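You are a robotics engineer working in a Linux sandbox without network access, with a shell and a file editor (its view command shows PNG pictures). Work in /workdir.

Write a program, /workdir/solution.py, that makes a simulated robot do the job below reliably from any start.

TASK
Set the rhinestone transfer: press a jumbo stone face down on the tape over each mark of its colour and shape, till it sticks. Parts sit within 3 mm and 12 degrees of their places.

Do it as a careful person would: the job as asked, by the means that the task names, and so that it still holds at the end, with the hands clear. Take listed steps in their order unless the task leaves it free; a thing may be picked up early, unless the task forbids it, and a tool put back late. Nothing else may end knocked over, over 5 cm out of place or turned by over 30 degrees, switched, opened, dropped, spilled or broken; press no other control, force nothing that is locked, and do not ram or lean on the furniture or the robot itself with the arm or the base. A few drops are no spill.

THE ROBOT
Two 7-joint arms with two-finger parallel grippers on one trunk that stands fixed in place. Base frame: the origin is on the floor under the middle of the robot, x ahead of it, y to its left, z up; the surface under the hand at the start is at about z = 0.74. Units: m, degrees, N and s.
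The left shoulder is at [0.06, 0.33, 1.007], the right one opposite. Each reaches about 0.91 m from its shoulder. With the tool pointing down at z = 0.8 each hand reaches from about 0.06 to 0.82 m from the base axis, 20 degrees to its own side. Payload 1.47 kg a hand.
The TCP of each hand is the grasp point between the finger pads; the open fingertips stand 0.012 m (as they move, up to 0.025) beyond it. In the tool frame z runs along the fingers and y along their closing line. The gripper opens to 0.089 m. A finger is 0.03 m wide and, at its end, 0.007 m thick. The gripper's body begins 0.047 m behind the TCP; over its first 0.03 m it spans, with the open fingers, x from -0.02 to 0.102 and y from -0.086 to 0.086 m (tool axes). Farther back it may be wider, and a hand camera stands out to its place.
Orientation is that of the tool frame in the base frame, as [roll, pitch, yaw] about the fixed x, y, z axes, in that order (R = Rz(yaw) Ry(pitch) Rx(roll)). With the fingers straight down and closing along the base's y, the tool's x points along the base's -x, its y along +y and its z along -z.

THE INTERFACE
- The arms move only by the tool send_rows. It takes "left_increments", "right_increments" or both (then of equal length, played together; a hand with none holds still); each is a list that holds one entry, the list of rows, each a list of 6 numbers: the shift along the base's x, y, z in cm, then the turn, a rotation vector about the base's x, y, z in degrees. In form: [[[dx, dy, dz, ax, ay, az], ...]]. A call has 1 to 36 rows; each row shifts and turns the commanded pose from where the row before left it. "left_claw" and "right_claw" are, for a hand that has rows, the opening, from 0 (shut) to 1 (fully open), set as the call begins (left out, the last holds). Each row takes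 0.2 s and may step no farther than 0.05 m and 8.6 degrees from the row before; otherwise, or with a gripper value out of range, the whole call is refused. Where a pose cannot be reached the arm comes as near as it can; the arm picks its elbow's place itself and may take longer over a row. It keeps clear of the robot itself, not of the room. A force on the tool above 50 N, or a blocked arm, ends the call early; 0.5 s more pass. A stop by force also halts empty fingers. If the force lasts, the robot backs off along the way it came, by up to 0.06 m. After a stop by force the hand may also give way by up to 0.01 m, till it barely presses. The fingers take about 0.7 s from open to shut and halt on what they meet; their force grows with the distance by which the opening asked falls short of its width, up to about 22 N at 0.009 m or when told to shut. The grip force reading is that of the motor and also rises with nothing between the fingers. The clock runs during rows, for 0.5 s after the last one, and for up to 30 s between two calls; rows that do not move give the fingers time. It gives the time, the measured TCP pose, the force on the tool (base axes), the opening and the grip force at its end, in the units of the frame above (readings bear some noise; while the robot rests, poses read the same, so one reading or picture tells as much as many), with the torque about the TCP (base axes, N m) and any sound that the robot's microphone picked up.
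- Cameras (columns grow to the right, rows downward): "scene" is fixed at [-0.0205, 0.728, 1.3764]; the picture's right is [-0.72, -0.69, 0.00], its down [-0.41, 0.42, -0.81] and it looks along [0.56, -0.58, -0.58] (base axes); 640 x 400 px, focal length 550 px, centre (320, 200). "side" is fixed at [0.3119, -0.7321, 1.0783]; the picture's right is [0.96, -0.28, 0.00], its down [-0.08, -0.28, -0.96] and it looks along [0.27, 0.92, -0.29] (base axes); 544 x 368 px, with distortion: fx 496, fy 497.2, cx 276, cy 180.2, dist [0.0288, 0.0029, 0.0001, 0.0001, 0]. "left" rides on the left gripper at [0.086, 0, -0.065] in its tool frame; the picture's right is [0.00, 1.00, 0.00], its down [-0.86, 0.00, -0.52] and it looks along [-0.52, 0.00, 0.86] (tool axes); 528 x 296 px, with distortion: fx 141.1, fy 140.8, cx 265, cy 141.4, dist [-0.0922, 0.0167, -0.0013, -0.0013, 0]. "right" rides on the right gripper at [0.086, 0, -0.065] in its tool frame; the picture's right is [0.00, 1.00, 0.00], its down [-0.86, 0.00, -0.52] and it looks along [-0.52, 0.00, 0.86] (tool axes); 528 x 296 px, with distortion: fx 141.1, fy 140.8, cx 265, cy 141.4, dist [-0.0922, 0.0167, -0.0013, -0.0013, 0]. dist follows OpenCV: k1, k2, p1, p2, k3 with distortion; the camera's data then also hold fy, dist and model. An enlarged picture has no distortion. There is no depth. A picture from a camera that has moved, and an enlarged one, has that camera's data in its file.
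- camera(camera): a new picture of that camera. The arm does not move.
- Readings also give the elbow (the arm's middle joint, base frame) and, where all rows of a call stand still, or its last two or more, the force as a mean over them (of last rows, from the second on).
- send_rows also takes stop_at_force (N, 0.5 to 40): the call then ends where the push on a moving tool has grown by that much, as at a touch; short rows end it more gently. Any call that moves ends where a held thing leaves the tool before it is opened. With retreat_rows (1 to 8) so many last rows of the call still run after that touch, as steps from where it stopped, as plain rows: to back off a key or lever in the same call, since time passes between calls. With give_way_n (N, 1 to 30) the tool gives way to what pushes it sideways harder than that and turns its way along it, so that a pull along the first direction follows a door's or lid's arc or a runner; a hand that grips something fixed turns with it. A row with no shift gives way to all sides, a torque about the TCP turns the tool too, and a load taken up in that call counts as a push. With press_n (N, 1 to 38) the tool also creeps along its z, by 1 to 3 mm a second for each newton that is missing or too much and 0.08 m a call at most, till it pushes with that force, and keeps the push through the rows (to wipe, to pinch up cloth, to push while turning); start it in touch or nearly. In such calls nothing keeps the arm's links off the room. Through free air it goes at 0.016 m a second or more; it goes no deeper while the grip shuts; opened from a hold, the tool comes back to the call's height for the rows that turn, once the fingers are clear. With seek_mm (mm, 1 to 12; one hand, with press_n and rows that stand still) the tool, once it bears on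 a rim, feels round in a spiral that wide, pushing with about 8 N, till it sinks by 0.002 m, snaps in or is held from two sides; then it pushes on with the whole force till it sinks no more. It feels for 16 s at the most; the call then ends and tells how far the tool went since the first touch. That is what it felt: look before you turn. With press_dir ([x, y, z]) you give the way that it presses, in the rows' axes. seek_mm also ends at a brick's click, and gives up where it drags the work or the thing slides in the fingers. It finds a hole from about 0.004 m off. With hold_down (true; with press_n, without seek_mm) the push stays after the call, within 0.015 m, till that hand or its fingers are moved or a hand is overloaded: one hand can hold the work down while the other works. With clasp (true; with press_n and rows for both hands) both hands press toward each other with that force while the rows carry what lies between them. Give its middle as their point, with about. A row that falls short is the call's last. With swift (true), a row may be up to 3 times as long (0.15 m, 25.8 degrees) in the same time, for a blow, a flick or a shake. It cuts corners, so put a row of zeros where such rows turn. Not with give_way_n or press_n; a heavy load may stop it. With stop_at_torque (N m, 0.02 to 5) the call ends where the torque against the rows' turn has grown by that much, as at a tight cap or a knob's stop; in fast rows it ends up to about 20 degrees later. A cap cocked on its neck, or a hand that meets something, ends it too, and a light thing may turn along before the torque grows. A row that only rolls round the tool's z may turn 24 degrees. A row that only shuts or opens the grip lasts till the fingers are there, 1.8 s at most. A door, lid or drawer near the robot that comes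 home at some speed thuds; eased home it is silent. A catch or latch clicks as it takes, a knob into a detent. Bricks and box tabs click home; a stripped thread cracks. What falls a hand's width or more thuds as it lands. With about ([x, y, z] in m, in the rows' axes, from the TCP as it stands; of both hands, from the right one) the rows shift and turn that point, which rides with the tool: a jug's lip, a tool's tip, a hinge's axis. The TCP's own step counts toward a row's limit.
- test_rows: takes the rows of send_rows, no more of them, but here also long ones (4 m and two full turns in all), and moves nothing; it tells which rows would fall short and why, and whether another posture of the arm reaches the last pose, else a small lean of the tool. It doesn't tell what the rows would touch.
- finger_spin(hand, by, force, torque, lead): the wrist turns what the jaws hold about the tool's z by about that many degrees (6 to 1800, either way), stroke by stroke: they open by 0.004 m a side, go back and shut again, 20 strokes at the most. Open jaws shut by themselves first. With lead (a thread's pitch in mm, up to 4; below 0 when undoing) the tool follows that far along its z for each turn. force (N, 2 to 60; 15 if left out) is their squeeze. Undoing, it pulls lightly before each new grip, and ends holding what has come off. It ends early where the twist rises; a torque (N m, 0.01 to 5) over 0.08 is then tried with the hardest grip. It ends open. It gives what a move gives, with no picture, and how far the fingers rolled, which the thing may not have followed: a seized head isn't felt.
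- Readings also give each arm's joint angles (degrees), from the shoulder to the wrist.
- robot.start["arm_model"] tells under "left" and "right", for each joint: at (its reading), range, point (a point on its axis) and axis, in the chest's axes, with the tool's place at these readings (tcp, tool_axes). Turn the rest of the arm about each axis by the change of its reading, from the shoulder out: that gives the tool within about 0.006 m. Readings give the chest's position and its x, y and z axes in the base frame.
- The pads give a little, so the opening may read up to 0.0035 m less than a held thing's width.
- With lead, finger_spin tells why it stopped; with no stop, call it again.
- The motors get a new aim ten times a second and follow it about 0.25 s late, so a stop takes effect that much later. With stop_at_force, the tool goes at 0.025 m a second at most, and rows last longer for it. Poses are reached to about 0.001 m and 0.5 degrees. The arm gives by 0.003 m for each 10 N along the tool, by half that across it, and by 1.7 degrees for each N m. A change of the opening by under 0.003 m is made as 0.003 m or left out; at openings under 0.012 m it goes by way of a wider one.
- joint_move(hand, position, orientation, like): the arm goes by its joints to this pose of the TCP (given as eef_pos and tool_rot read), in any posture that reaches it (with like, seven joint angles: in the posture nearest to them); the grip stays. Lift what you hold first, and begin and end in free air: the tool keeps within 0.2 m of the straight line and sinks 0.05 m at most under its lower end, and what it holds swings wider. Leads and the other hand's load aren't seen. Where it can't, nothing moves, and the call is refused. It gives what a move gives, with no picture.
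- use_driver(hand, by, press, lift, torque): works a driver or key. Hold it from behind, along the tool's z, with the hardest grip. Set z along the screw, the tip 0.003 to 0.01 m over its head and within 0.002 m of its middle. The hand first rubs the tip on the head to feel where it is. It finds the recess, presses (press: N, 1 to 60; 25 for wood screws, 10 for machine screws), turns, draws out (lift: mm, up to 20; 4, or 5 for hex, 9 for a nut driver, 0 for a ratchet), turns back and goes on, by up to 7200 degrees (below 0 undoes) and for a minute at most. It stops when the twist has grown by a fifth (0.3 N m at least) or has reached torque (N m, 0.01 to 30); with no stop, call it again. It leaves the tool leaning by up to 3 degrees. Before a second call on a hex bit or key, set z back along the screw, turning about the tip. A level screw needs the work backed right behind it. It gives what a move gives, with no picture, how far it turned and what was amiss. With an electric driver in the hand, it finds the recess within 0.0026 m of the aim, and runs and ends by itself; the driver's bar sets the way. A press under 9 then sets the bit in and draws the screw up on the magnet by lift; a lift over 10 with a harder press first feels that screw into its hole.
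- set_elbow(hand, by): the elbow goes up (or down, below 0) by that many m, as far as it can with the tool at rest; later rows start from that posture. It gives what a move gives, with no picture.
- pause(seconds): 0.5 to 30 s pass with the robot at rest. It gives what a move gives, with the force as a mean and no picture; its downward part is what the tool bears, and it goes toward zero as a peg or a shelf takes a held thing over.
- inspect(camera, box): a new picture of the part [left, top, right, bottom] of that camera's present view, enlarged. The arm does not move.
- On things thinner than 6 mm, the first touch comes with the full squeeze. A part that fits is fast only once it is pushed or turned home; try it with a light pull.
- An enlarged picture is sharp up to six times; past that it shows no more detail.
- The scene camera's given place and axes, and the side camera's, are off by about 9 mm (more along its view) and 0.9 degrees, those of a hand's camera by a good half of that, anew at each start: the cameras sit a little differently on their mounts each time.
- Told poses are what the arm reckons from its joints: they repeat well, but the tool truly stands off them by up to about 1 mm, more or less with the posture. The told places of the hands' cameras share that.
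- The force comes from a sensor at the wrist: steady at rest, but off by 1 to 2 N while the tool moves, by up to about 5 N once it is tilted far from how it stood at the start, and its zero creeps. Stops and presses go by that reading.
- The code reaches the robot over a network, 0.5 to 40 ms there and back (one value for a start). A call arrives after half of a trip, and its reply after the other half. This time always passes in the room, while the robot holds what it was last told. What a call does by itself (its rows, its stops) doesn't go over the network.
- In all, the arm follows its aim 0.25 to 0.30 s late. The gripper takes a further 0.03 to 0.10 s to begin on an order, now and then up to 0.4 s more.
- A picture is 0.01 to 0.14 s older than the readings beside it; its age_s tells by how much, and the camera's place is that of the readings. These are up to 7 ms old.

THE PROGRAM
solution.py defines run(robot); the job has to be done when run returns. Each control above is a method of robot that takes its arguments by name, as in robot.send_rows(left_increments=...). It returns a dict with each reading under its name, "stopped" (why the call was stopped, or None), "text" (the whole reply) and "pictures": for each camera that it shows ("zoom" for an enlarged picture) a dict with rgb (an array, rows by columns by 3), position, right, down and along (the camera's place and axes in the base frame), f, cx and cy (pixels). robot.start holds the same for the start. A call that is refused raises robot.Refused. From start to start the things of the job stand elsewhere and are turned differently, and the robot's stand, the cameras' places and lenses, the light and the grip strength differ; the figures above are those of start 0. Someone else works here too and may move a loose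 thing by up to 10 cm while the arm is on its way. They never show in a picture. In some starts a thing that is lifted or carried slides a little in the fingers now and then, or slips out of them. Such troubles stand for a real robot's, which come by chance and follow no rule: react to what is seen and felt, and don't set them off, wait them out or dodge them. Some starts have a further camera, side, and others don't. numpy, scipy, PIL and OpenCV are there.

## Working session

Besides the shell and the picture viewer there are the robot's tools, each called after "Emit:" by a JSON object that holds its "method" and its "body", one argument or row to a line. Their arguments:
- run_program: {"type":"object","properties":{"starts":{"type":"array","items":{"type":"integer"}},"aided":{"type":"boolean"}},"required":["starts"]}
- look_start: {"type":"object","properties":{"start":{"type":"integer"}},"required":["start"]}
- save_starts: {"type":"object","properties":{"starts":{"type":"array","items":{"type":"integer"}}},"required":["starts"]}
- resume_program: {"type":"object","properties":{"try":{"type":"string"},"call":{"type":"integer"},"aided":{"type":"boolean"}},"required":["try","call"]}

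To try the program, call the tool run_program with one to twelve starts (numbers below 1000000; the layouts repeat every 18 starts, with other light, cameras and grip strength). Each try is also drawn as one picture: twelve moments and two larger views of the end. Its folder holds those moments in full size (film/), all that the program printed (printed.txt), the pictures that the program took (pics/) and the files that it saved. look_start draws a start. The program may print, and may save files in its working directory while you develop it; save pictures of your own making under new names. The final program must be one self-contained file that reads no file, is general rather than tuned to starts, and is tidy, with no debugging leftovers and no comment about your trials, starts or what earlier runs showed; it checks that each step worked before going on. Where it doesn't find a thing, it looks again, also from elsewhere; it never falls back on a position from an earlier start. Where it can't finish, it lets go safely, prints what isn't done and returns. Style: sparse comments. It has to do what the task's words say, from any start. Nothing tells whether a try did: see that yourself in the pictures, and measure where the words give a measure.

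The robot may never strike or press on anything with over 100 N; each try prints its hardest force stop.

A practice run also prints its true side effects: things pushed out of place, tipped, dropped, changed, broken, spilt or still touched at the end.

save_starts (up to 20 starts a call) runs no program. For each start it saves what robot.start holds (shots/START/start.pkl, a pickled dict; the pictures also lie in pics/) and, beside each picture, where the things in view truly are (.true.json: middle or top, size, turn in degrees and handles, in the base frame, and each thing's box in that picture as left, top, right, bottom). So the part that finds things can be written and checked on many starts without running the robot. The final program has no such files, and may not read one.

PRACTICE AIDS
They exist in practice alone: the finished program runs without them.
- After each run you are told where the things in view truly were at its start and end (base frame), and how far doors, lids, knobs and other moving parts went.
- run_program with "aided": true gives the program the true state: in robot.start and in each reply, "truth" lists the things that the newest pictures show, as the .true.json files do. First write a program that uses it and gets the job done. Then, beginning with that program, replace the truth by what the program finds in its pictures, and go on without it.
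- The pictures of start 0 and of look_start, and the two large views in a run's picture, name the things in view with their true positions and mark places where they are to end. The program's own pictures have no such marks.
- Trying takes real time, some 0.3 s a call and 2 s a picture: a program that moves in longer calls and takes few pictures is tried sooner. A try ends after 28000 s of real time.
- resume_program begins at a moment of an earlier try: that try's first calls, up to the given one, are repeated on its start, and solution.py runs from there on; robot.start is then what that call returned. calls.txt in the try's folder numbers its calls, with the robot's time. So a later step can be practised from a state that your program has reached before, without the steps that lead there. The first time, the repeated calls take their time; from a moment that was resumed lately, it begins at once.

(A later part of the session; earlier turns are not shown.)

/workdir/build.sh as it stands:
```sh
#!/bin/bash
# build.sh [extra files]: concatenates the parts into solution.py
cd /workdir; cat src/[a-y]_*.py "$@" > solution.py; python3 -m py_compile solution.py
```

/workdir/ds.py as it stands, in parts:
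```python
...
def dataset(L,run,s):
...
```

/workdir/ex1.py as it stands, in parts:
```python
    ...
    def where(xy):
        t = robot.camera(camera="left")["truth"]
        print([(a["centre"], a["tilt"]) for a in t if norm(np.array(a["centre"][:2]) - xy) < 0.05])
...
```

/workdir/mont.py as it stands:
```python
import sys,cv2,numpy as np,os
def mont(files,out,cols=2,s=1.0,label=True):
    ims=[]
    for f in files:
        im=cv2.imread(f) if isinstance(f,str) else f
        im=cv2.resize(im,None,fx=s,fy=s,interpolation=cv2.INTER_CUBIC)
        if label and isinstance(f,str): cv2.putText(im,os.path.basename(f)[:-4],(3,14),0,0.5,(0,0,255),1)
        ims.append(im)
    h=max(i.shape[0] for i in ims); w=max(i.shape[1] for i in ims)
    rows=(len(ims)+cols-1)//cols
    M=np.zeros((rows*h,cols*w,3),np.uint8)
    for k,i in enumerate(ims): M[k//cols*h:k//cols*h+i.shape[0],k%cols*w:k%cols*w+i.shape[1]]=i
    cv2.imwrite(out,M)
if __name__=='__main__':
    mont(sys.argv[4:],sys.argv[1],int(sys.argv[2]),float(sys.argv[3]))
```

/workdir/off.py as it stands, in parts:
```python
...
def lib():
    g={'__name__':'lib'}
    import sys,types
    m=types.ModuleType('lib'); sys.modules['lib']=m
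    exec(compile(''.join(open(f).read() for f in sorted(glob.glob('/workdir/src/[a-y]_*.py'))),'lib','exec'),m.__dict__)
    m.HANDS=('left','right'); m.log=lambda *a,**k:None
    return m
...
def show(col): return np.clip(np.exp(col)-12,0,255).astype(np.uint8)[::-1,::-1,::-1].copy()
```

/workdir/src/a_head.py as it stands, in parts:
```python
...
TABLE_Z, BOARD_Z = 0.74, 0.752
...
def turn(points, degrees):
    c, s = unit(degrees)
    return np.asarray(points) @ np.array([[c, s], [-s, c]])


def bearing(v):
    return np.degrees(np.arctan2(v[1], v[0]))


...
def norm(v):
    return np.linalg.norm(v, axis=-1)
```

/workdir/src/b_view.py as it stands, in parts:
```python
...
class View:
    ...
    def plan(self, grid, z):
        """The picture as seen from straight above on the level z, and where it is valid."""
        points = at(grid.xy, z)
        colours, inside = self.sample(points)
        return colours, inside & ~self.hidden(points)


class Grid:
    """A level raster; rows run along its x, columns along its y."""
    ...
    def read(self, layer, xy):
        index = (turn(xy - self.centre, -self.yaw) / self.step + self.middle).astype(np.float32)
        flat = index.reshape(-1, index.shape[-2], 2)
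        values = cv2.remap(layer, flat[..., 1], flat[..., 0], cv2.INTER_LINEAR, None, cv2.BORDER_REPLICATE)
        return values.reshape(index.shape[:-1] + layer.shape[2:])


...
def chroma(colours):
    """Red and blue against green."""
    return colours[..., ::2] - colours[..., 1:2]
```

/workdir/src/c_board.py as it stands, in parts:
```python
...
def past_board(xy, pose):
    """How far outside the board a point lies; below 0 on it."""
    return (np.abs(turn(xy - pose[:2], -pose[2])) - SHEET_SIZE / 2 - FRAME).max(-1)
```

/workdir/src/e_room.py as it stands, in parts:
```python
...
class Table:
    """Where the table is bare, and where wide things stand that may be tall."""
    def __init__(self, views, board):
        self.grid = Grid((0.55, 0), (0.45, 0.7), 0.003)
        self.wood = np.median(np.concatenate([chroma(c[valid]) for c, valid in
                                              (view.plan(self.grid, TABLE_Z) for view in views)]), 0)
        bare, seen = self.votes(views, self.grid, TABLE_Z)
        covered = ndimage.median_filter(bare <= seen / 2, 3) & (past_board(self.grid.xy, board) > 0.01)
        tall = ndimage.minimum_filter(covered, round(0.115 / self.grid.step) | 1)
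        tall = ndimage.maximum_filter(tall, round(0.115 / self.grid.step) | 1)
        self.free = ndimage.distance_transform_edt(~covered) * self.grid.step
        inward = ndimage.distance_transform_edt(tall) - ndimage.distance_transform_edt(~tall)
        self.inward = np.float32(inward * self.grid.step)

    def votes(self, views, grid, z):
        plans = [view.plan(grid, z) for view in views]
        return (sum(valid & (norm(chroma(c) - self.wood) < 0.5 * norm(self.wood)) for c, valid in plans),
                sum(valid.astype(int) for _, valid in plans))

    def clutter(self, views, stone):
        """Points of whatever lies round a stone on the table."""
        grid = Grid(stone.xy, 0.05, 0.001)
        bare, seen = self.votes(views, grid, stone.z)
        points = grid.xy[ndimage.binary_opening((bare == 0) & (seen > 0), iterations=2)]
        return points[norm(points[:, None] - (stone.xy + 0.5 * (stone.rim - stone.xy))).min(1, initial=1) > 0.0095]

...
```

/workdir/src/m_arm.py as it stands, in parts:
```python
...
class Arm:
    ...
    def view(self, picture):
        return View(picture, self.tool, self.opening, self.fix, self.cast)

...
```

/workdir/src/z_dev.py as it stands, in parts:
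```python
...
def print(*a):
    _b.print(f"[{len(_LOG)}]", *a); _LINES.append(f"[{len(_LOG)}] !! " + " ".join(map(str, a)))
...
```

```bash
cd /workdir; cat src/p_job.py src/z_dev.py; cat t4.py off.py ds.py
```

```text
# ---------------------------------------------------------------- the job

def squeeze(value, comfortable, scale):
    """A cost that sets in below a comfortable value."""
    return (np.maximum(comfortable - value, 0) / scale) ** 2


class Job:
    def __init__(self, robot):
        self.arms = [Arm(robot, hand) for hand in ("left", "right")]
        self.arm = None
        self.board = self.table = None
        self.marks, self.stones = [], []
        self.placed = {}  # mark: its stone, both in the board's axes
        self.held = None  # in the hand's axes, z from the fingertips
        self.surveys = 0
        self.unsure = True

    def use(self, arm):
        if self.arm not in (None, arm):
            self.arm.park()
        self.arm = arm

    def travel(self, goal, opening=None):
        """To a pose at carrying height or above, by a way that keeps the hand off the tall things."""
        arm, start = self.arm, self.arm.aim.at_least(CARRY_Z)

        def overhang(path):
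            poses = [p.toward(q, t) for p, q in zip(path, path[1:]) for t in np.linspace(0, 1, 20)]
            return self.table.overhang(np.array([p.tip for p in poses]), np.array([p.yaw for p in poses])).max()

        def cost(path):
            return 50 * max(overhang(path) - allowed, 0) + sum(norm(p.tip - q.tip) for p, q in zip(path, path[1:]))

        allowed = max(overhang([start, start]), overhang([goal, goal]), -0.01) + 0.002
        paths = [[start, goal]]
        if overhang(paths[0]) > allowed:
            swings = [arm.side * (p.yaw - arm.outward(p.tip)) for p in (start, goal)]
            for xy in Grid((0.52, arm.side * 0.1), (0.2, 0.3), 0.05).xy.reshape(-1, 2):
                paths.append([start, *(arm.plain(xy, max(start.tip[2], goal.tip[2]), s) for s in swings), goal])
        arm.move(*min(paths, key=cost), opening=opening)

    # ---- looking

    def find_board(self):
        arm = self.arm
        places = [(x, y * arm.side) for y in (0, 0.15, -0.12) for x in (0.52, 0.63, 0.42)]
        for xy in ([] if self.board is None else [self.board[:2] - [0.02, 0]]) + places:
            arm.move(arm.aim.at_least(HIGH_Z - 0.1), arm.plain(xy, HIGH_Z))
            pose = spot_sheet(arm.look(np.array(xy) + [0.02, 0], BOARD_Z, 0.22), arm.sheet_size)
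            if pose is not None:
                if self.board is not None:
                    pose[2] = self.board[2] + wrap(2 * (pose[2] - self.board[2])) / 2
                self.board = pose
                return
        raise Trouble("the pattern board was not found")

    def track_board(self):
        pose = fit_sheet(self.arm.whole(), self.board, self.arm.sheet_size, 0.006)
        if pose is not None:
            self.board = pose
        return pose is not None

    def calibrate(self):
        """Learns the hand camera's true place and colour cast from the sheet; gives the views of it."""
        arm = self.arm
        for _ in range(3):
            self.find_board()
            views = []
            for height, swing in ((0.17, 30), (0.17, 90), (0.17, 150), (0.05, 120), (0.05, 40)):
                forward = unit(arm.outward(self.board) + arm.side * swing)
                arm.move(arm.plain(self.board[:2] + 0.03 * forward * (height < 0.1), BOARD_Z + height, swing))
                views.append(arm.look(self.board[:2], BOARD_Z, 0.155))
            fix, pose, size, misfit = adjust(views, self.board, SHEET_SIZE)
            if misfit < 0.0012:
                arm.fix, arm.sheet_size, self.board = fix, size, pose
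                arm.cast = arm.cast + colour_cast(views, pose, size)
                return [(View(v.picture, v.tool, v.opening, fix, arm.cast), pose) for v in views]
        raise Trouble(f"the {arm.hand} camera could not be calibrated")

    def stones_in(self, views, grid=None):
        """The stones that these views show, but for those that are set."""
        sightings = []
        for view in views:
            for s in find_stones(view, grid or Grid(view.middle(LOOSE_Z), 0.28, 0.001), LOOSE_Z):
                raised = s.on_level(SET_Z)
                sightings.append(raised if past_board(raised.xy, self.board) < 0 else s)
        fixed = [s.out_of(self.board) for s in self.placed.values()]
        return [s for s in merge(sightings) if all(norm(s.xy - f.xy) > 0.01 for f in fixed)]

    def survey(self):
        """Maps the table and the loose stones; each survey looks from somewhat other places."""
        views, shift = [], 0.04 * unit(self.surveys * 135) * (self.surveys > 0)
        self.surveys += 1
        for arm in sorted(self.arms, key=lambda a: a is not self.arm):
            self.use(arm)
            for x, y in ((0.40, 0.42), (0.66, 0.40), (0.63, 0.10), (0.42, 0.10)):
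                arm.move(arm.aim.at_least(HIGH_Z - 0.1), arm.plain(shift + (x, arm.side * y), HIGH_Z, 30),
                         opening=FULL_OPENING)
                views += arm.tiles()
        self.find_board()
        self.table = Table(views, self.board)
        self.stones = [s for s in self.stones_in(views) if not self.table.is_tall(s.xy)]
        self.unsure = False

    def examine(self, stone):
        """Looks at a stone from two sides; gives the points that the fingers have to keep off."""
        arm, views = self.arm, []
        for aside in (-0.04, 0.04) if arm.aim.tip[1] < stone.xy[1] else (0.04, -0.04):
            self.travel(arm.plain(stone.xy + [-0.02, aside], LOOK_Z), TAKE_OPENING)
            views.append(arm.look(stone.xy, stone.z, 0.05))
        near = self.stones_in(views, Grid(stone.xy, 0.06, 0.0007))
        seen = min((s for s in near if s.kind == stone.kind), key=lambda s: norm(s.xy - stone.xy), default=None)
        if seen is None or norm(seen.xy - stone.xy) > 0.015:
            self.stones.remove(stone)
            raise Trouble(f"a {stone.name} stone is not where it was")
        stone.xy, stone.z, stone.angle = seen.xy, seen.z, seen.angle
        if stone.z < LOOSE_Z + 0.002:
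            return self.table.clutter(views, stone)
        # In a tray or on the board a stone stands proud of all but other stones.
        return rims([s for s in near if s is not seen] + [s.out_of(self.board) for s in self.placed.values()])

    # ---- planning

    def hand_costs(self, waist, z, yaws):
        swing = self.arm.swing(yaws, waist)
        overhang = self.table.overhang(np.tile(at(waist, z), (len(yaws), 1)), yaws)
        return (swing / 200 + squeeze(-overhang, 0.01, 0.008) + 100 * (abs(swing - 180) > 163))[:, None]

    def setting_costs(self, target, yaws, aheads):
        neighbours = rims(s.out_of(self.board) for s in self.placed.values())
        room = finger_room(neighbours, target.waist, yaws, aheads, 2 * STONE_R + RELEASE)
        return self.hand_costs(target.waist, BOARD_Z, yaws) + squeeze(room, 0.007, 0.002) + 30 * (room < 0)

    def plan_grip(self, stone, clutter, mark):
        """Yaw, the stone's place along the pads, and whether this grip will also do to set it on the mark."""
        arm = self.arm
        room = finger_room(clutter, stone.waist, YAWS, AHEADS, TAKE_OPENING)
        costs = self.hand_costs(stone.waist, stone.z, YAWS) + squeeze(room, 0.005, 0.002) + (AHEADS / 0.007) ** 4
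        skew = askew(stone, YAWS)[:, None]
        if arm.lean_for(stone.xy) > SLIGHT_LEAN:
            costs = costs + (wrap(YAWS - arm.outward(stone.xy))[:, None] / 12) ** 2 + 200 * AHEADS
        elif mark is not None:
            target = mark.out_of(self.board)
            setting = self.setting_costs(target, YAWS + (target.angle - stone.angle) * (not stone.is_round), AHEADS)
            both = costs + (setting.min(0) if stone.is_round else setting) + (skew / 14) ** 4
            if arm.lean_for(target.xy) <= SLIGHT_LEAN and both.min() < costs.min() + 14:
                yaw, ahead = peak(-both)
                return YAWS[yaw], AHEADS[ahead], True
        yaw, ahead = peak(-costs - skew / 20)
        return YAWS[yaw], AHEADS[ahead], False

    def choose(self, mark):
        """The next stone and the arm for it; a stray stone on the board goes first."""
        def cost(option):
            stone, arm = option
            leans = arm.lean_for(stone.xy), arm.lean_for(mark.out_of(self.board).xy)
            return (norm(stone.xy - arm.shoulder[:2]) + 0.15 * (arm is not self.arm) + 0.03 * sum(leans)
                    + (max(leans) > SLIGHT_LEAN) + stone.failures + 0.5 * (stone.score < 2) - 3 * strays(stone))

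        def strays(stone):
            return past_board(stone.xy, self.board) < 0 and stone.kind in [m.kind for m in self.marks]

        options = [(s, arm) for s in self.stones for arm in self.arms if (s.kind == mark.kind or strays(s))
                   and s.failures < 3 and arm.side * s.xy[1] > -0.2 and arm.lean_for(s.xy) <= MOST_LEAN]
        return min(options, key=cost, default=None)

    def free_place(self):
        """A bare place near the board that both arms reach."""
        xy = self.table.grid.xy
        room = np.minimum.reduce([self.table.free, past_board(xy, self.board)]
                                 + [norm(xy - s.xy) - STONE_R for s in self.stones])
        farthest = np.maximum(*(norm(xy - arm.shoulder[:2]) for arm in self.arms))
        cost = squeeze(room, 0.055, 0.01) + squeeze(-farthest, -0.62, 0.02) + squeeze(xy[..., 0], 0.33, 0.02)
        return xy[peak(-cost - norm(xy - self.arm.aim.tip[:2]))]

    # ---- handling

    def take(self, stone, yaw, ahead):
        arm = self.arm
        toward = yaw if arm.lean_for(stone.xy) > SLIGHT_LEAN else None

        def over(z):
            return arm.posed(at(stone.waist - ahead * unit(yaw), CARRY_Z), yaw, toward).at_height(z)

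        self.travel(over(max(CARRY_Z, stone.z + 0.03)), TAKE_OPENING)
        seen = study(arm.look(stone.xy, stone.z, 0.03), stone.xy, stone.z, reach=0.004, shapes=stone.kind[1:])
        if seen.score < 0.25:
            raise Trouble(f"a {stone.name} stone is not where it was")
        stone.xy, stone.angle = seen.xy, seen.angle
        heel = FINGER_HALF * np.sin(np.radians(norm(arm.aim.lean)))
        arm.move(over(stone.z + 0.004 + heel), step=0.012)
        if arm.feel(stone.z - min(BITE, STONE_H - 0.001 - heel), 0.001):
            if arm.aim.tip[2] > stone.z - 0.0025:
                raise Trouble(f"the fingers met something beside a {stone.name} stone")
            arm.move(arm.aim.at_height(arm.aim.tip[2] + 0.0006))
        arm.set_fingers(0)
        if not 0.014 < arm.opening < 0.029:
            arm.set_fingers(TAKE_OPENING)
            raise Trouble(f"the fingers did not get hold of a {stone.name} stone")
        self.stones.remove(stone)
        self.held = replace(stone.into(arm.pose.frame), z=stone.z - arm.pose.tip[2])
        self.tilt = turn(arm.aim.lean, -arm.aim.yaw)
        arm.lift()

    def let_go(self):
        arm, width = self.arm, self.arm.opening
        for _ in range(3):
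            if arm.opening < width + RELEASE / 2:
                arm.set_fingers(width + RELEASE)
        stone, self.held = self.held.out_of(arm.pose.frame), None
        return stone

    def put_aside(self):
        arm = self.arm
        for _ in range(3):
            xy = self.free_place()
            pose = arm.plain(xy, CARRY_Z)
            pose.lean = turn(self.tilt, pose.yaw)
            self.travel(pose)
            level = LOOSE_Z - self.held.z
            arm.move(pose.at_height(level + 0.014), step=0.012)
            arm.feel(level - 0.004, 0.0008)
            if arm.aim.tip[2] < level + 0.004:
                break
            self.table.free[norm(self.table.grid.xy - xy) < 0.06] = 0
            arm.lift()
        else:
            arm.feel(level - 0.004, 0.0015)
        self.stones.append(replace(self.let_go(), z=LOOSE_Z, score=2))
        arm.lift()

    def seat(self, target):
        """The pose that brings the held stone onto the target with the most room for the fingers."""
        arm, held = self.arm, self.held
        yaws = YAWS if held.is_round else np.array([target.angle - held.angle])
        costs = self.setting_costs(target, yaws, held.waist[:1])[:, 0] + abs(wrap(yaws - arm.aim.yaw)) / 200
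        if costs.min() > 40:
            raise Trouble(f"the fingers have no room at a {target.name} mark with this grip")
        yaw = yaws[np.argmin(costs)]
        return arm.posed(at(target.xy - turn(held.xy, yaw), CARRY_Z), yaw)

    def line_up(self, mark):
        """Hovers over the mark and measures it and the held stone; gives the mark as seen and the held stone's view."""
        arm, target, searched = self.arm, mark.out_of(self.board), False
        for _ in range(5):
            self.travel(self.seat(target))
            if not self.track_board() and not searched:
                self.find_board()
                target, searched = mark.out_of(self.board), True
                continue
            target, pose = mark.out_of(self.board), arm.pose
            view = arm.look(target.xy - 0.012 * unit(pose.yaw), BOARD_Z + 0.02, 0.04)
            seen = study(view, target.xy, BOARD_Z, mark_edge, 0.002, mark.kind[1:])
            if seen.score > 0.35:
                target = replace(target, xy=seen.xy)
            stone = study(view, self.held.out_of(pose.frame).xy, pose.tip[2] + self.held.z, reach=0.008,
                          shapes=self.held.kind[1:])
            log("hover", mark=(seen.xy - mark.out_of(self.board).xy) * 1e3, score=[seen.score, stone.score],
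                held=(stone.into(pose.frame).xy - self.held.xy) * 1e3, angle=wrap(stone.angle - pose.yaw - self.held.angle))
            if stone.score < 0.2:
                raise Trouble(f"the {mark.name} stone does not sit well in the fingers")
            self.held = replace(stone.into(pose.frame), kind=self.held.kind, z=self.held.z)
            goal = self.seat(target)
            if norm(goal.tip - pose.tip) < 0.008 and abs(goal.yaw - pose.yaw) < 13:
                return target, stone, pose
        raise Trouble(f"the hand could not be lined up with a {mark.name} mark")

    def lay(self, target, sighting, hover):
        """Lowers the held stone till it touches the tape. That tells how high it sits, which refines its sighting."""
        arm = self.arm
        for _ in range(3):
            level, goal = SET_Z - self.held.z, self.seat(target)
            arm.move(goal.at_height(min(level + 0.012, arm.aim.tip[2] + 0.003)), step=0.012)
            if not arm.feel(level - 0.004, 0.0006):
                raise Trouble(f"the {target.name} stone did not meet the tape")
            rise = SET_Z - arm.pose.tip[2]
            if rise < 0.001:
                raise Trouble(f"something is in the way at a {target.name} mark")
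            again = sighting.on_level(hover.tip[2] + rise).into(hover.frame)
            self.held = replace(self.held, xy=again.xy, z=rise)
            miss = self.held.out_of(arm.pose.frame).xy - target.xy
            log("lay", dz=(arm.pose.tip[2] - level) * 1e3, arm=(arm.pose.tip - goal.tip)[:2] * 1e3, miss=miss * 1e3, f=arm.push)
            if norm(miss) < 0.0013:
                break
        return self.let_go()

    def press(self, stone):
        """Presses a stone onto the tape with the shut fingertips."""
        arm = self.arm
        arm.move(arm.aim.at_least(SET_Z + 0.006), step=0.006)
        heel = np.clip(turn(arm.aim.lean, -arm.aim.yaw) / 2, -1, 1) * [FINGER_HALF - 0.004, FINGER_THICK - 0.003]
        pose = replace(arm.aim, tip=at(stone.xy + turn(heel, arm.aim.yaw), SET_Z + 0.005))
        arm.move(pose, opening=0, wait=2)
        idle = arm.push
        if not arm.feel(SET_Z - 0.003, 0.0008):
            raise Trouble(f"the {stone.name} stone is not under the fingers")
        arm.send([np.zeros(6)] * 6, press_n=PRESS + max(idle, 0))
        pressed = arm.push - idle
        log("press", f=pressed, idle=idle, z=(arm.pose.tip[2] - SET_Z) * 1e3, xy=(arm.pose.tip - pose.tip)[:2] * 1e3)
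        arm.aim = arm.aim.at_height(arm.pose.tip[2] - 0.0004 * pressed)
        arm.move(arm.aim.at_height(CARRY_Z), step=0.03)
        if pressed < PRESS / 2:
            raise Trouble(f"the {stone.name} stone was pressed too lightly")

    def judge(self, mark, stone, slack):
        """Keeps a stone (in the board's axes) as set if it sits on the mark, else as one to be taken up again."""
        turned = abs(wrap(stone.angle - mark.angle)) * (not mark.is_round)
        self.placed.pop(mark, None)
        if norm(stone.xy - mark.xy) < 0.003 * slack and turned < 12 * slack:
            self.placed[mark] = stone
        else:
            self.stones.append(replace(stone.out_of(self.board), score=2))
            print(f"A {mark.name} stone is {norm(stone.xy - mark.xy) * 1e3:.1f} mm and {turned:.0f} degrees off.")

    def set_held(self, mark):
        arm = self.arm
        target, sighting, hover = self.line_up(mark)
        bias = target.into(self.board).xy - mark.xy
        self.unsure = True
        self.press(self.lay(target, sighting, hover))
        arm.move(hover, opening=TAKE_OPENING)
        if not self.track_board():
            self.find_board()
            self.travel(arm.posed(at(mark.out_of(self.board).xy, CARRY_Z), hover.yaw))
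            self.track_board()
        xy = mark.out_of(self.board).xy
        stone = study(arm.look(xy, SET_Z, 0.03), xy, SET_Z, reach=0.005, shapes=mark.kind[1:])
        if stone.score < 0.25:
            raise Trouble(f"no stone shows on a {mark.name} mark")
        stone = stone.into(self.board)
        log("check", err=(stone.xy - bias - mark.xy) * 1e3, angle=wrap(stone.angle - mark.angle), score=stone.score)
        self.judge(mark, replace(stone, kind=mark.kind, xy=stone.xy - bias), 0.7)
        self.unsure = False

    def step(self, mark):
        """Moves one stone: onto the mark if it can, else to a handier place."""
        option = None if self.unsure else self.choose(mark)
        if option is None:
            self.survey()
            option = self.choose(mark)
        if option is None:
            raise Trouble(f"no {mark.name} stone was found")
        stone, arm = option
        self.use(arm)
        stone.failures += 1
        clutter = self.examine(stone)
        yaw, ahead, direct = self.plan_grip(stone, clutter, mark if stone.kind == mark.kind else None)
        log("take " + arm.hand[0] + " " + stone.name, n=self.marks.index(mark), xy=stone.xy * 1e3, z=stone.z * 1e3, yaw=yaw, ahead=ahead * 1e3, direct=direct, t=arm.reading["t"])
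        self.take(stone, yaw, ahead)
        self.set_held(mark) if direct else self.put_aside()

    def recover(self):
        """After trouble: up, and what is still held goes down on a bare place."""
        for _ in range(3):
            try:
                if self.held is not None and self.arm.opening < 0.012:
                    self.held, self.unsure = None, True
                self.arm.lift()
                if self.held is not None:
                    self.put_aside()
                return
            except Trouble as trouble:
                print(f"While recovering, {trouble}.")

    def review(self):
        """Measures every set stone once more, from two sides."""
        self.use(min(self.arms, key=lambda a: norm(self.board[:2] - a.shoulder[:2])))
        arm, sightings = self.arm, {mark: [] for mark in self.placed}
        self.find_board()
        for swing in (30, 130):
            self.travel(arm.plain(self.board[:2], BOARD_Z + 0.13, swing), FULL_OPENING)
            if not self.track_board():
                raise Trouble("the board's edges do not show")
            for mark, found in sightings.items():
                xy = mark.out_of(self.board).xy
                found.append(study(arm.look(xy, SET_Z, 0.03), xy, SET_Z, reach=0.005).into(self.board))
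        for mark, found in sightings.items():
            good = [s for s in found if s.score > 0.25 and s.kind[0] in (None, mark.kind[0])]
            if good:
                angle = max(good, key=lambda s: s.score).angle
                self.judge(mark, Spot(mark.kind, np.mean([s.xy for s in good], 0), angle, SET_Z), 0.9)
            else:
                del self.placed[mark]
                self.unsure = True
        log("review", err=[norm(s.xy - m.xy) * 1e3 for m, s in self.placed.items()], angle=[wrap(s.angle - m.angle) for m, s in self.placed.items() if not m.is_round])

    def work(self):
        sights = []
        for arm in self.arms:
            arm.park()
        for arm in self.arms:
            self.use(arm)
            sights += self.calibrate()
        self.marks = setting_order(find_marks(sights))
        self.survey()
        for _ in range(3):
            for mark in self.marks:
                for _ in range(6):
                    if mark not in self.placed:
                        self.attempt(self.step, mark)
            if self.attempt(self.review) and len(self.placed) == len(self.marks):
                return

    def attempt(self, action, *arguments):
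        try:
            action(*arguments)
            return True
        except Trouble as trouble:
            print(f"Trying again: {trouble}.")
            self.recover()
            return False


def run(robot):
    job = Job(robot)
    try:
        job.work()
    except (Trouble, robot.Refused) as trouble:
        print(f"Giving up: {trouble}.")
    if job.arm is not None:
        job.recover()
        job.attempt(job.arm.park)
    missing = [mark.name for mark in job.marks if mark not in job.placed]
    if job.marks and not missing:
        print(f"All {len(job.marks)} stones are set.")
    else:
        print("Not done:", ", ".join(missing) or "the marks were not read.")


# ================= development only
import pickle as _pickle, sys as _sys, traceback as _tb, builtins as _b
_LOG, _LINES = [], []
def log(tag, **values):
    _LINES.append(f"[{len(_LOG)}] " + tag + " " + " ".join(f"{k}={np.round(np.asarray(v, float), 2 if k == 'score' else 1).tolist()}" for k, v in values.items()))
def print(*a):
    _b.print(f"[{len(_LOG)}]", *a); _LINES.append(f"[{len(_LOG)}] !! " + " ".join(map(str, a)))
_view = Arm.view
def _logged(self, picture):
    v = _view(self, picture)
    if picture is not self.lens:
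        f = _sys._getframe(1); names = []
        while f and len(names) < 5: names.append(f.f_code.co_name); f = f.f_back
        _LOG.append(dict(hand=self.hand, tool=v.tool, opening=v.opening, fix=self.fix.copy(), cast=self.cast.copy(), stack=names, t=self.reading["t"],
                         picture={k: x for k, x in picture.items() if k != "rgb"}, board=_JOB[0].board if _JOB else None,
                         png=cv2.imencode(".png", picture["rgb"])[1]))
    return v
Arm.view = _logged
_JOB = []
_init = Job.__init__
def _init2(self, robot):
    _init(self, robot); _JOB.append(self)
Job.__init__ = _init2
_survey = Job.survey
def _survey2(self):
    _survey(self)
    _LINES.append(f"[{len(_LOG)}] survey " + " ".join(f"{s.kind[0][0]}{s.kind[1][0]}{s.score}({s.xy[0]*1e3:.0f},{s.xy[1]*1e3:.0f},{s.z*1e3-749:.0f})" for s in sorted(self.stones, key=lambda s: s.kind)))
Job.survey = _survey2
_run = run
def run(robot):
    try:
        _run(robot)
        if "after" in globals(): after(robot, _JOB[0])
    except Exception:
        print(_tb.format_exc())
    finally:
        _pickle.dump(_LOG, open("views.pkl", "wb"))
        open("log.txt", "w").write("\n".join(_LINES) + "\n")
        _b.print(*[l for l in _LINES if " review " in l][-1:])
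from ds import *
from mont import mont
L=lib()
ims=[]
P=np.array([[-16.2, 44.7], [-16.2, 17.7], [-16.2, -9.3], [-16.2, -36.4], [-43.2, 44.7], [-68.9, 37.2], [-68.9, 10.4], [-43.3, 2.8], [-58.1, -19.6], [-75.7, -39.6], [21.6, 45.8], [49.2, 45.9], [74.8, 44.6], [75.5, 18.1], [75.1, -9.5], [75.0, -35.9], [21.0, 7.3], [48.3, 6.7], [-28.7, -67.4], [28.8, -63.2]])/1000
allm=[]
for s in (1,2,4,7,11,13):
    D=dataset(L,14,s)
    T=np.array([t['centre'] for t in D['truth'][1:]])
    for h in L.HANDS:
        fix,pose,size,C=D[h]; t0=time.time()
        M=L.find_marks([(v,pose) for v in C])
        M.sort(key=lambda m:np.argmin(L.norm(P-m.xy)))
        print(s,h,len(M),round(time.time()-t0,1),''.join(m.kind[0][0]+m.kind[1][0] for m in M),'score %.2f %.2f'%(min(m.score for m in M),max(m.score for m in M)),[round(m.angle) for m in M[-2:]])
        if len(M)==20: allm.append([m.xy for m in M])
a=np.array(allm)*1e3; print(a.mean(0).round(1).tolist(), np.abs(a-a.mean(0)).max((1,2)).round(1))

order=L.setting_order(M)
for k,m in enumerate(order):
    print(m.name,(m.xy*1e3).round(),round(1e3*L.finger_room(L.rims(order[:k]),m.waist,L.YAWS[L.askew(m,L.YAWS)<20],L.AHEADS,0.0245).max(),1))
ims=[]
for s in (1,4,7,13):
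    D=dataset(L,14,s)
    T=L.Table([v for v in D['V'] if v.d['tag']=='survey'],D['left'][1])
    im=np.dstack([np.clip(T.free*3000,0,255),(T.inward>0)*160,(T.free==0)*255]).astype(np.uint8)[::-1,::-1].copy(); ims.append(im)
mont(ims,'v/m1.png',2,1.4)
import glob,json,pickle,cv2,numpy as np,time
def lib():
    g={'__name__':'lib'}
    import sys,types
    m=types.ModuleType('lib'); sys.modules['lib']=m
    exec(compile(''.join(open(f).read() for f in sorted(glob.glob('/workdir/src/[a-y]_*.py'))),'lib','exec'),m.__dict__)
    m.HANDS=('left','right'); m.log=lambda *a,**k:None
    return m
def views(run,start="*"):
    import sys
    L=sys.modules["lib"]
    out=[]
    for d in pickle.load(open(glob.glob(f"/workdir/runs/{run:03d}_start{start}/views.pkl")[0],"rb")):
        p=dict(d["picture"]); p["rgb"]=cv2.imdecode(d["png"],1)
        v=L.View(p,d["tool"],d["opening"],d["fix"],d.get("cast",0)); v.d=d; out.append(v)
    return out
def show(col): return np.clip(np.exp(col)-12,0,255).astype(np.uint8)[::-1,::-1,::-1].copy()
from off import *
import sys
np.set_printoptions(suppress=True,linewidth=200)
def dataset(L,run,s):
    V=views(run,s); t=V[0].d['truth']
    out={'truth':t,'V':V}
    for h in L.HANDS:
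        C=[v for v in V if v.d['tag']=='calib' and v.d['hand']==h]
        fix,pose,size,mis=L.adjust(C,np.array([*t[0]['centre'][:2],t[0]['yaw']]),L.SHEET_SIZE)
        pts,n=L.sheet_outline(size)
        W=L.at(pose[:2]+L.turn(pts-n*0.003,pose[2]),L.BOARD_Z)[None]
        w=np.median(np.concatenate([v.sample(W)[0][0] for v in C[:3]]),0); w-=w[1]
        for v in V:
            if v.d['hand']==h: v.mount(fix); v.image-=w
        out[h]=(fix,pose,size,C)
    return out
```

View /workdir/start0/pics/000_scene.png

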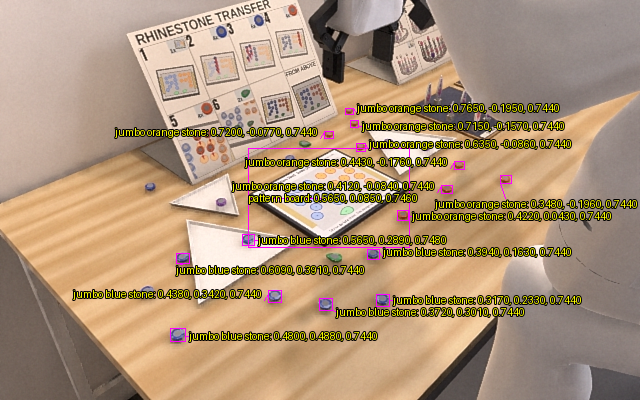

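```bash
cd /workdir; cat > t5.py <<'E'
from ds import *
from mont import mont
L=lib()
ims=[]
for s in (1,4,7,13):
    D=dataset(L,14,s)
    V=[v for v in D['V'] if v.d['tag']=='survey']
    g=L.Grid((0.55,0),(0.45,0.7),0.003)
    P=[v.plan(g,L.TABLE_Z) for v in V]
    c=np.stack([np.where(v[...,None],c,np.nan) for c,v in P])
    m=np.nan_to_num(np.nanmedian(c,0))
    ims.append(show(m))
mont(ims,'v/m1.png',2,1.4)
E
python3 t5.py 2>&1 | tail -3
```

```text
/workdir/t5.py:11: RuntimeWarning: All-NaN slice encountered
  m=np.nan_to_num(np.nanmedian(c,0))
```

View /workdir/v/m1.png

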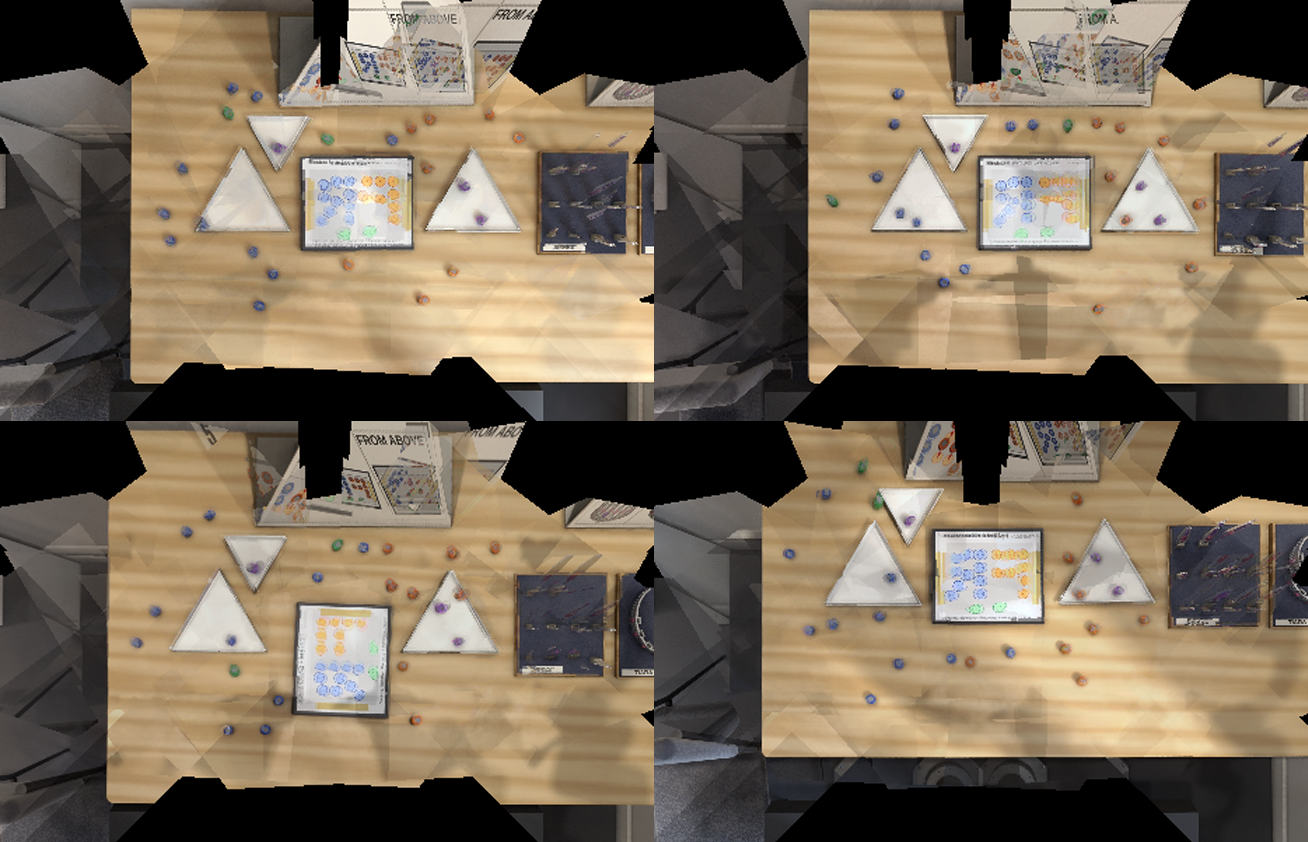

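```bash
cd /workdir; python3 - <<'E'
s=open('src/e_room.py').read()
old=s[s.index("        bare, seen = self.votes(views, self.grid, TABLE_Z)"):s.index("    def clutter")]
new='''        bare, seen = self.votes(views, self.grid, TABLE_Z)
        covered = ndimage.median_filter(bare <= seen / 2, 3) & (past_board(self.grid.xy, board) > 0.01)
        wide = round(0.115 / self.grid.step) | 1
        solid = ndimage.median_filter(covered, 9, mode="nearest")
        tall = ndimage.maximum_filter(ndimage.uniform_filter(np.float32(solid), wide, mode="nearest") > 0.96, wide) & solid
        self.free = ndimage.distance_transform_edt(~covered) * self.grid.step
        inward = ndimage.distance_transform_edt(tall) - ndimage.distance_transform_edt(~tall)
        self.inward = np.float32(inward * self.grid.step)

    def is_wood(self, colours):
        along, across = np.moveaxis(turn(chroma(colours), -bearing(self.wood)) / norm(self.wood), -1, 0)
        return (along > 0.6) & (along < 2.2) & (np.abs(across) < 0.2 + 0.15 * along)

    def votes(self, views, grid, z):
        plans = [view.plan(grid, z) for view in views]
        return sum(valid & self.is_wood(c) for c, valid in plans), sum(valid.astype(int) for _, valid in plans)

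'''
open('src/e_room.py','w').write(s.replace(old,new))
E
cat > t5.py <<'E'
from ds import *
from mont import mont
L=lib()
ims=[]
for s in (1,2,4,7,11,13):
    D=dataset(L,14,s)
    T=L.Table([v for v in D['V'] if v.d['tag']=='survey'],D['left'][1]); print(T.wood)
    im=np.dstack([np.clip(T.free*3000,0,255),(T.inward>0)*160,(T.free==0)*255]).astype(np.uint8)[::-1,::-1].copy(); ims.append(im)
mont(ims,'v/m1.png',2,1.3)
E
python3 t5.py
```

```text
[ 0.12908697 -0.23265457]
[ 0.1402998 -0.254241 ]
[ 0.12813425 -0.22095346]
[ 0.14258575 -0.25066566]
[ 0.1331048 -0.2424159]
[ 0.13466406 -0.24021244]
```

View /workdir/v/m1.png

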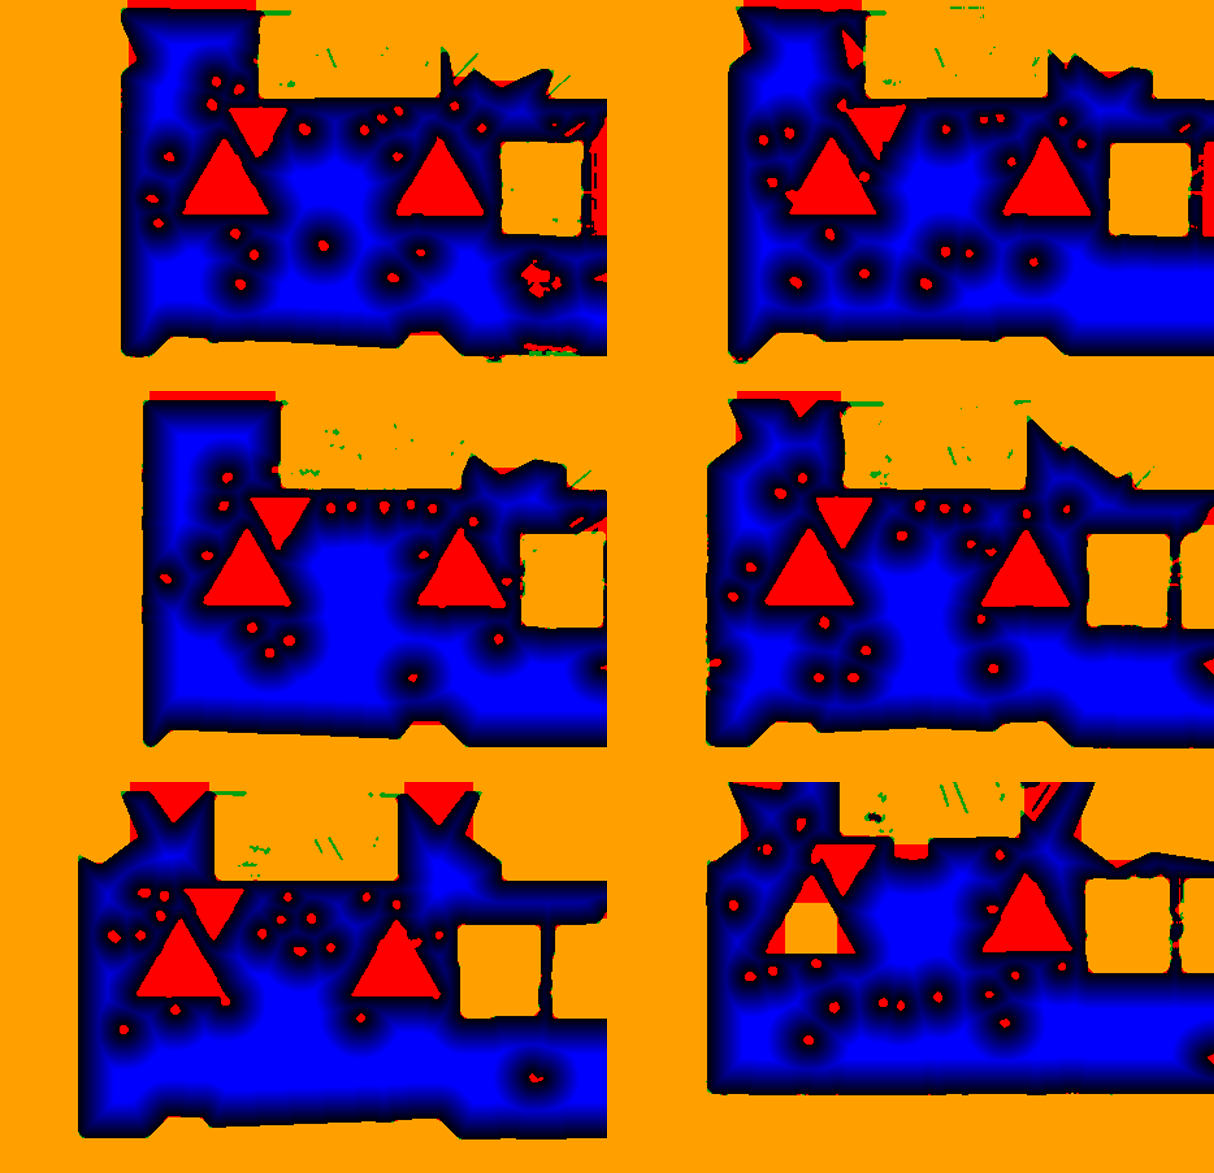

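```bash
cd /workdir; sed -i 's/wide = round(0.115/wide = round(0.14/' src/e_room.py; sed -i 's/        self.held = None  # in the hand.s axes, z from the fingertips/&\n        self.tilt = np.zeros(2)/' src/p_job.py; ./build.sh src/z_dev.py
```

```text
(no output)
```

Emit:
{"method": "run_program", "body": {
  "starts": [1],
  "aided": true
}}

```text
start 1: the program ran to its end; ended at 1561 s after 1274 calls; force stops 0; side effects: none; picture: runs/016_start1/film.png
truly, at the start (base frame, m): pattern board middle [0.565, -0.065, 0.746], turned -90.0 degrees; jumbo orange stone middle [0.433, -0.046, 0.744], turned 57.0 degrees; jumbo orange stone middle [0.638, -0.215, 0.744], turned -51.0 degrees; jumbo orange stone middle [0.741, -0.221, 0.744], turned -74.0 degrees; jumbo orange stone middle [0.702, -0.41, 0.744], turned 150.0 degrees; jumbo orange stone middle [0.361, -0.204, 0.744], turned -78.0 degrees; jumbo orange stone middle [0.723, -0.181, 0.744], turned 80.0 degrees; jumbo orange stone middle [0.418, -0.269, 0.744], turned 94.0 degrees; jumbo orange stone middle [0.752, -0.348, 0.744], turned 135.0 degrees; jumbo blue stone middle [0.413, 0.114, 0.744], turned 81.0 degrees; jumbo blue stone middle [0.541, 0.345, 0.744], turned -154.0 degrees; jumbo blue stone middle [0.638, 0.308, 0.744], turned -108.0 degrees; jumbo blue stone middle [0.485, 0.331, 0.744], turned 136.0 degrees; jumbo blue stone middle [0.345, 0.141, 0.744], turned -13.0 degrees; jumbo blue stone middle [0.462, 0.156, 0.744], turned -129.0 degrees; jumbo blue stone middle [0.519, 0.263, 0.749], turned -150.0 degrees
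truly, at the end (base frame, m): pattern board middle [0.565, -0.065, 0.746], turned -90.0 degrees; jumbo orange stone middle [0.583, -0.141, 0.757], turned 49.0 degrees; jumbo orange stone middle [0.61, -0.141, 0.757], turned -47.0 degrees; jumbo orange stone middle [0.61, -0.087, 0.756], turned -158.0 degrees; jumbo orange stone middle [0.61, -0.114, 0.757], turned 86.0 degrees; jumbo orange stone middle [0.529, -0.14, 0.756], turned -78.0 degrees; jumbo orange stone middle [0.573, -0.114, 0.756], turned 0.0 degrees; jumbo orange stone middle [0.557, -0.141, 0.756], turned 102.0 degrees; jumbo orange stone middle [0.572, -0.087, 0.756], turned 82.0 degrees; jumbo blue stone middle [0.556, -0.049, 0.757], turned 94.0 degrees; jumbo blue stone middle [0.569, -0.022, 0.756], turned -86.0 degrees; jumbo blue stone middle [0.576, 0.005, 0.757], turned -48.0 degrees; jumbo blue stone middle [0.583, -0.049, 0.757], turned 116.0 degrees; jumbo blue stone middle [0.529, -0.049, 0.756], turned -17.0 degrees; jumbo blue stone middle [0.61, -0.049, 0.757], turned -125.0 degrees; jumbo blue stone middle [0.52, 0.262, 0.749], turned -151.0 degrees
[78] Trying again: the fingers met something beside a blue round stone.
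[108] Trying again: the fingers met something beside a blue round stone.
[135] Trying again: the fingers met something beside a blue round stone.
[171] Trying again: the fingers met something beside a blue round stone.
[174] Trying again: the fingers met something beside a blue round stone.
[177] Trying again: the fingers met something beside a blue round stone.
[213] Trying again: the fingers met something beside a blue round stone.
[216] Trying again: the fingers met something beside a blue round stone.
[346] Trying again: the fingers met something beside a blue round stone.
[382] Trying again: the fingers met something beside a blue round stone.
[385] Trying again: the fingers met something beside a blue round stone.
[388] Trying again: the fingers met something beside a blue round stone.
[424] Trying again: the fingers met something beside a blue round stone.
[427] Trying again: the fingers met something beside a blue round stone.
[471] Trying again: the fingers met something beside a blue round stone.
[507] Trying again: the fingers met something beside a blue round stone.
[510] Trying again: the fingers met something beside a blue round stone.
[513] Trying again: the fingers met something beside a blue round stone.
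[549] Trying again: the fingers met something beside a blue round stone.
[552] Trying again: the fingers met something beside a blue round stone.
[593] Not done: blue round
[593] review err=[0.2, 0.4, 0.3, 0.7, 0.9, 1.3, 0.8, 1.1, 0.9, 0.4, 0.8, 0.4, 0.7, 0.4, 1.0, 0.7, 0.6, 0.2, 1.0] angle=[0.3, 0.3]
```

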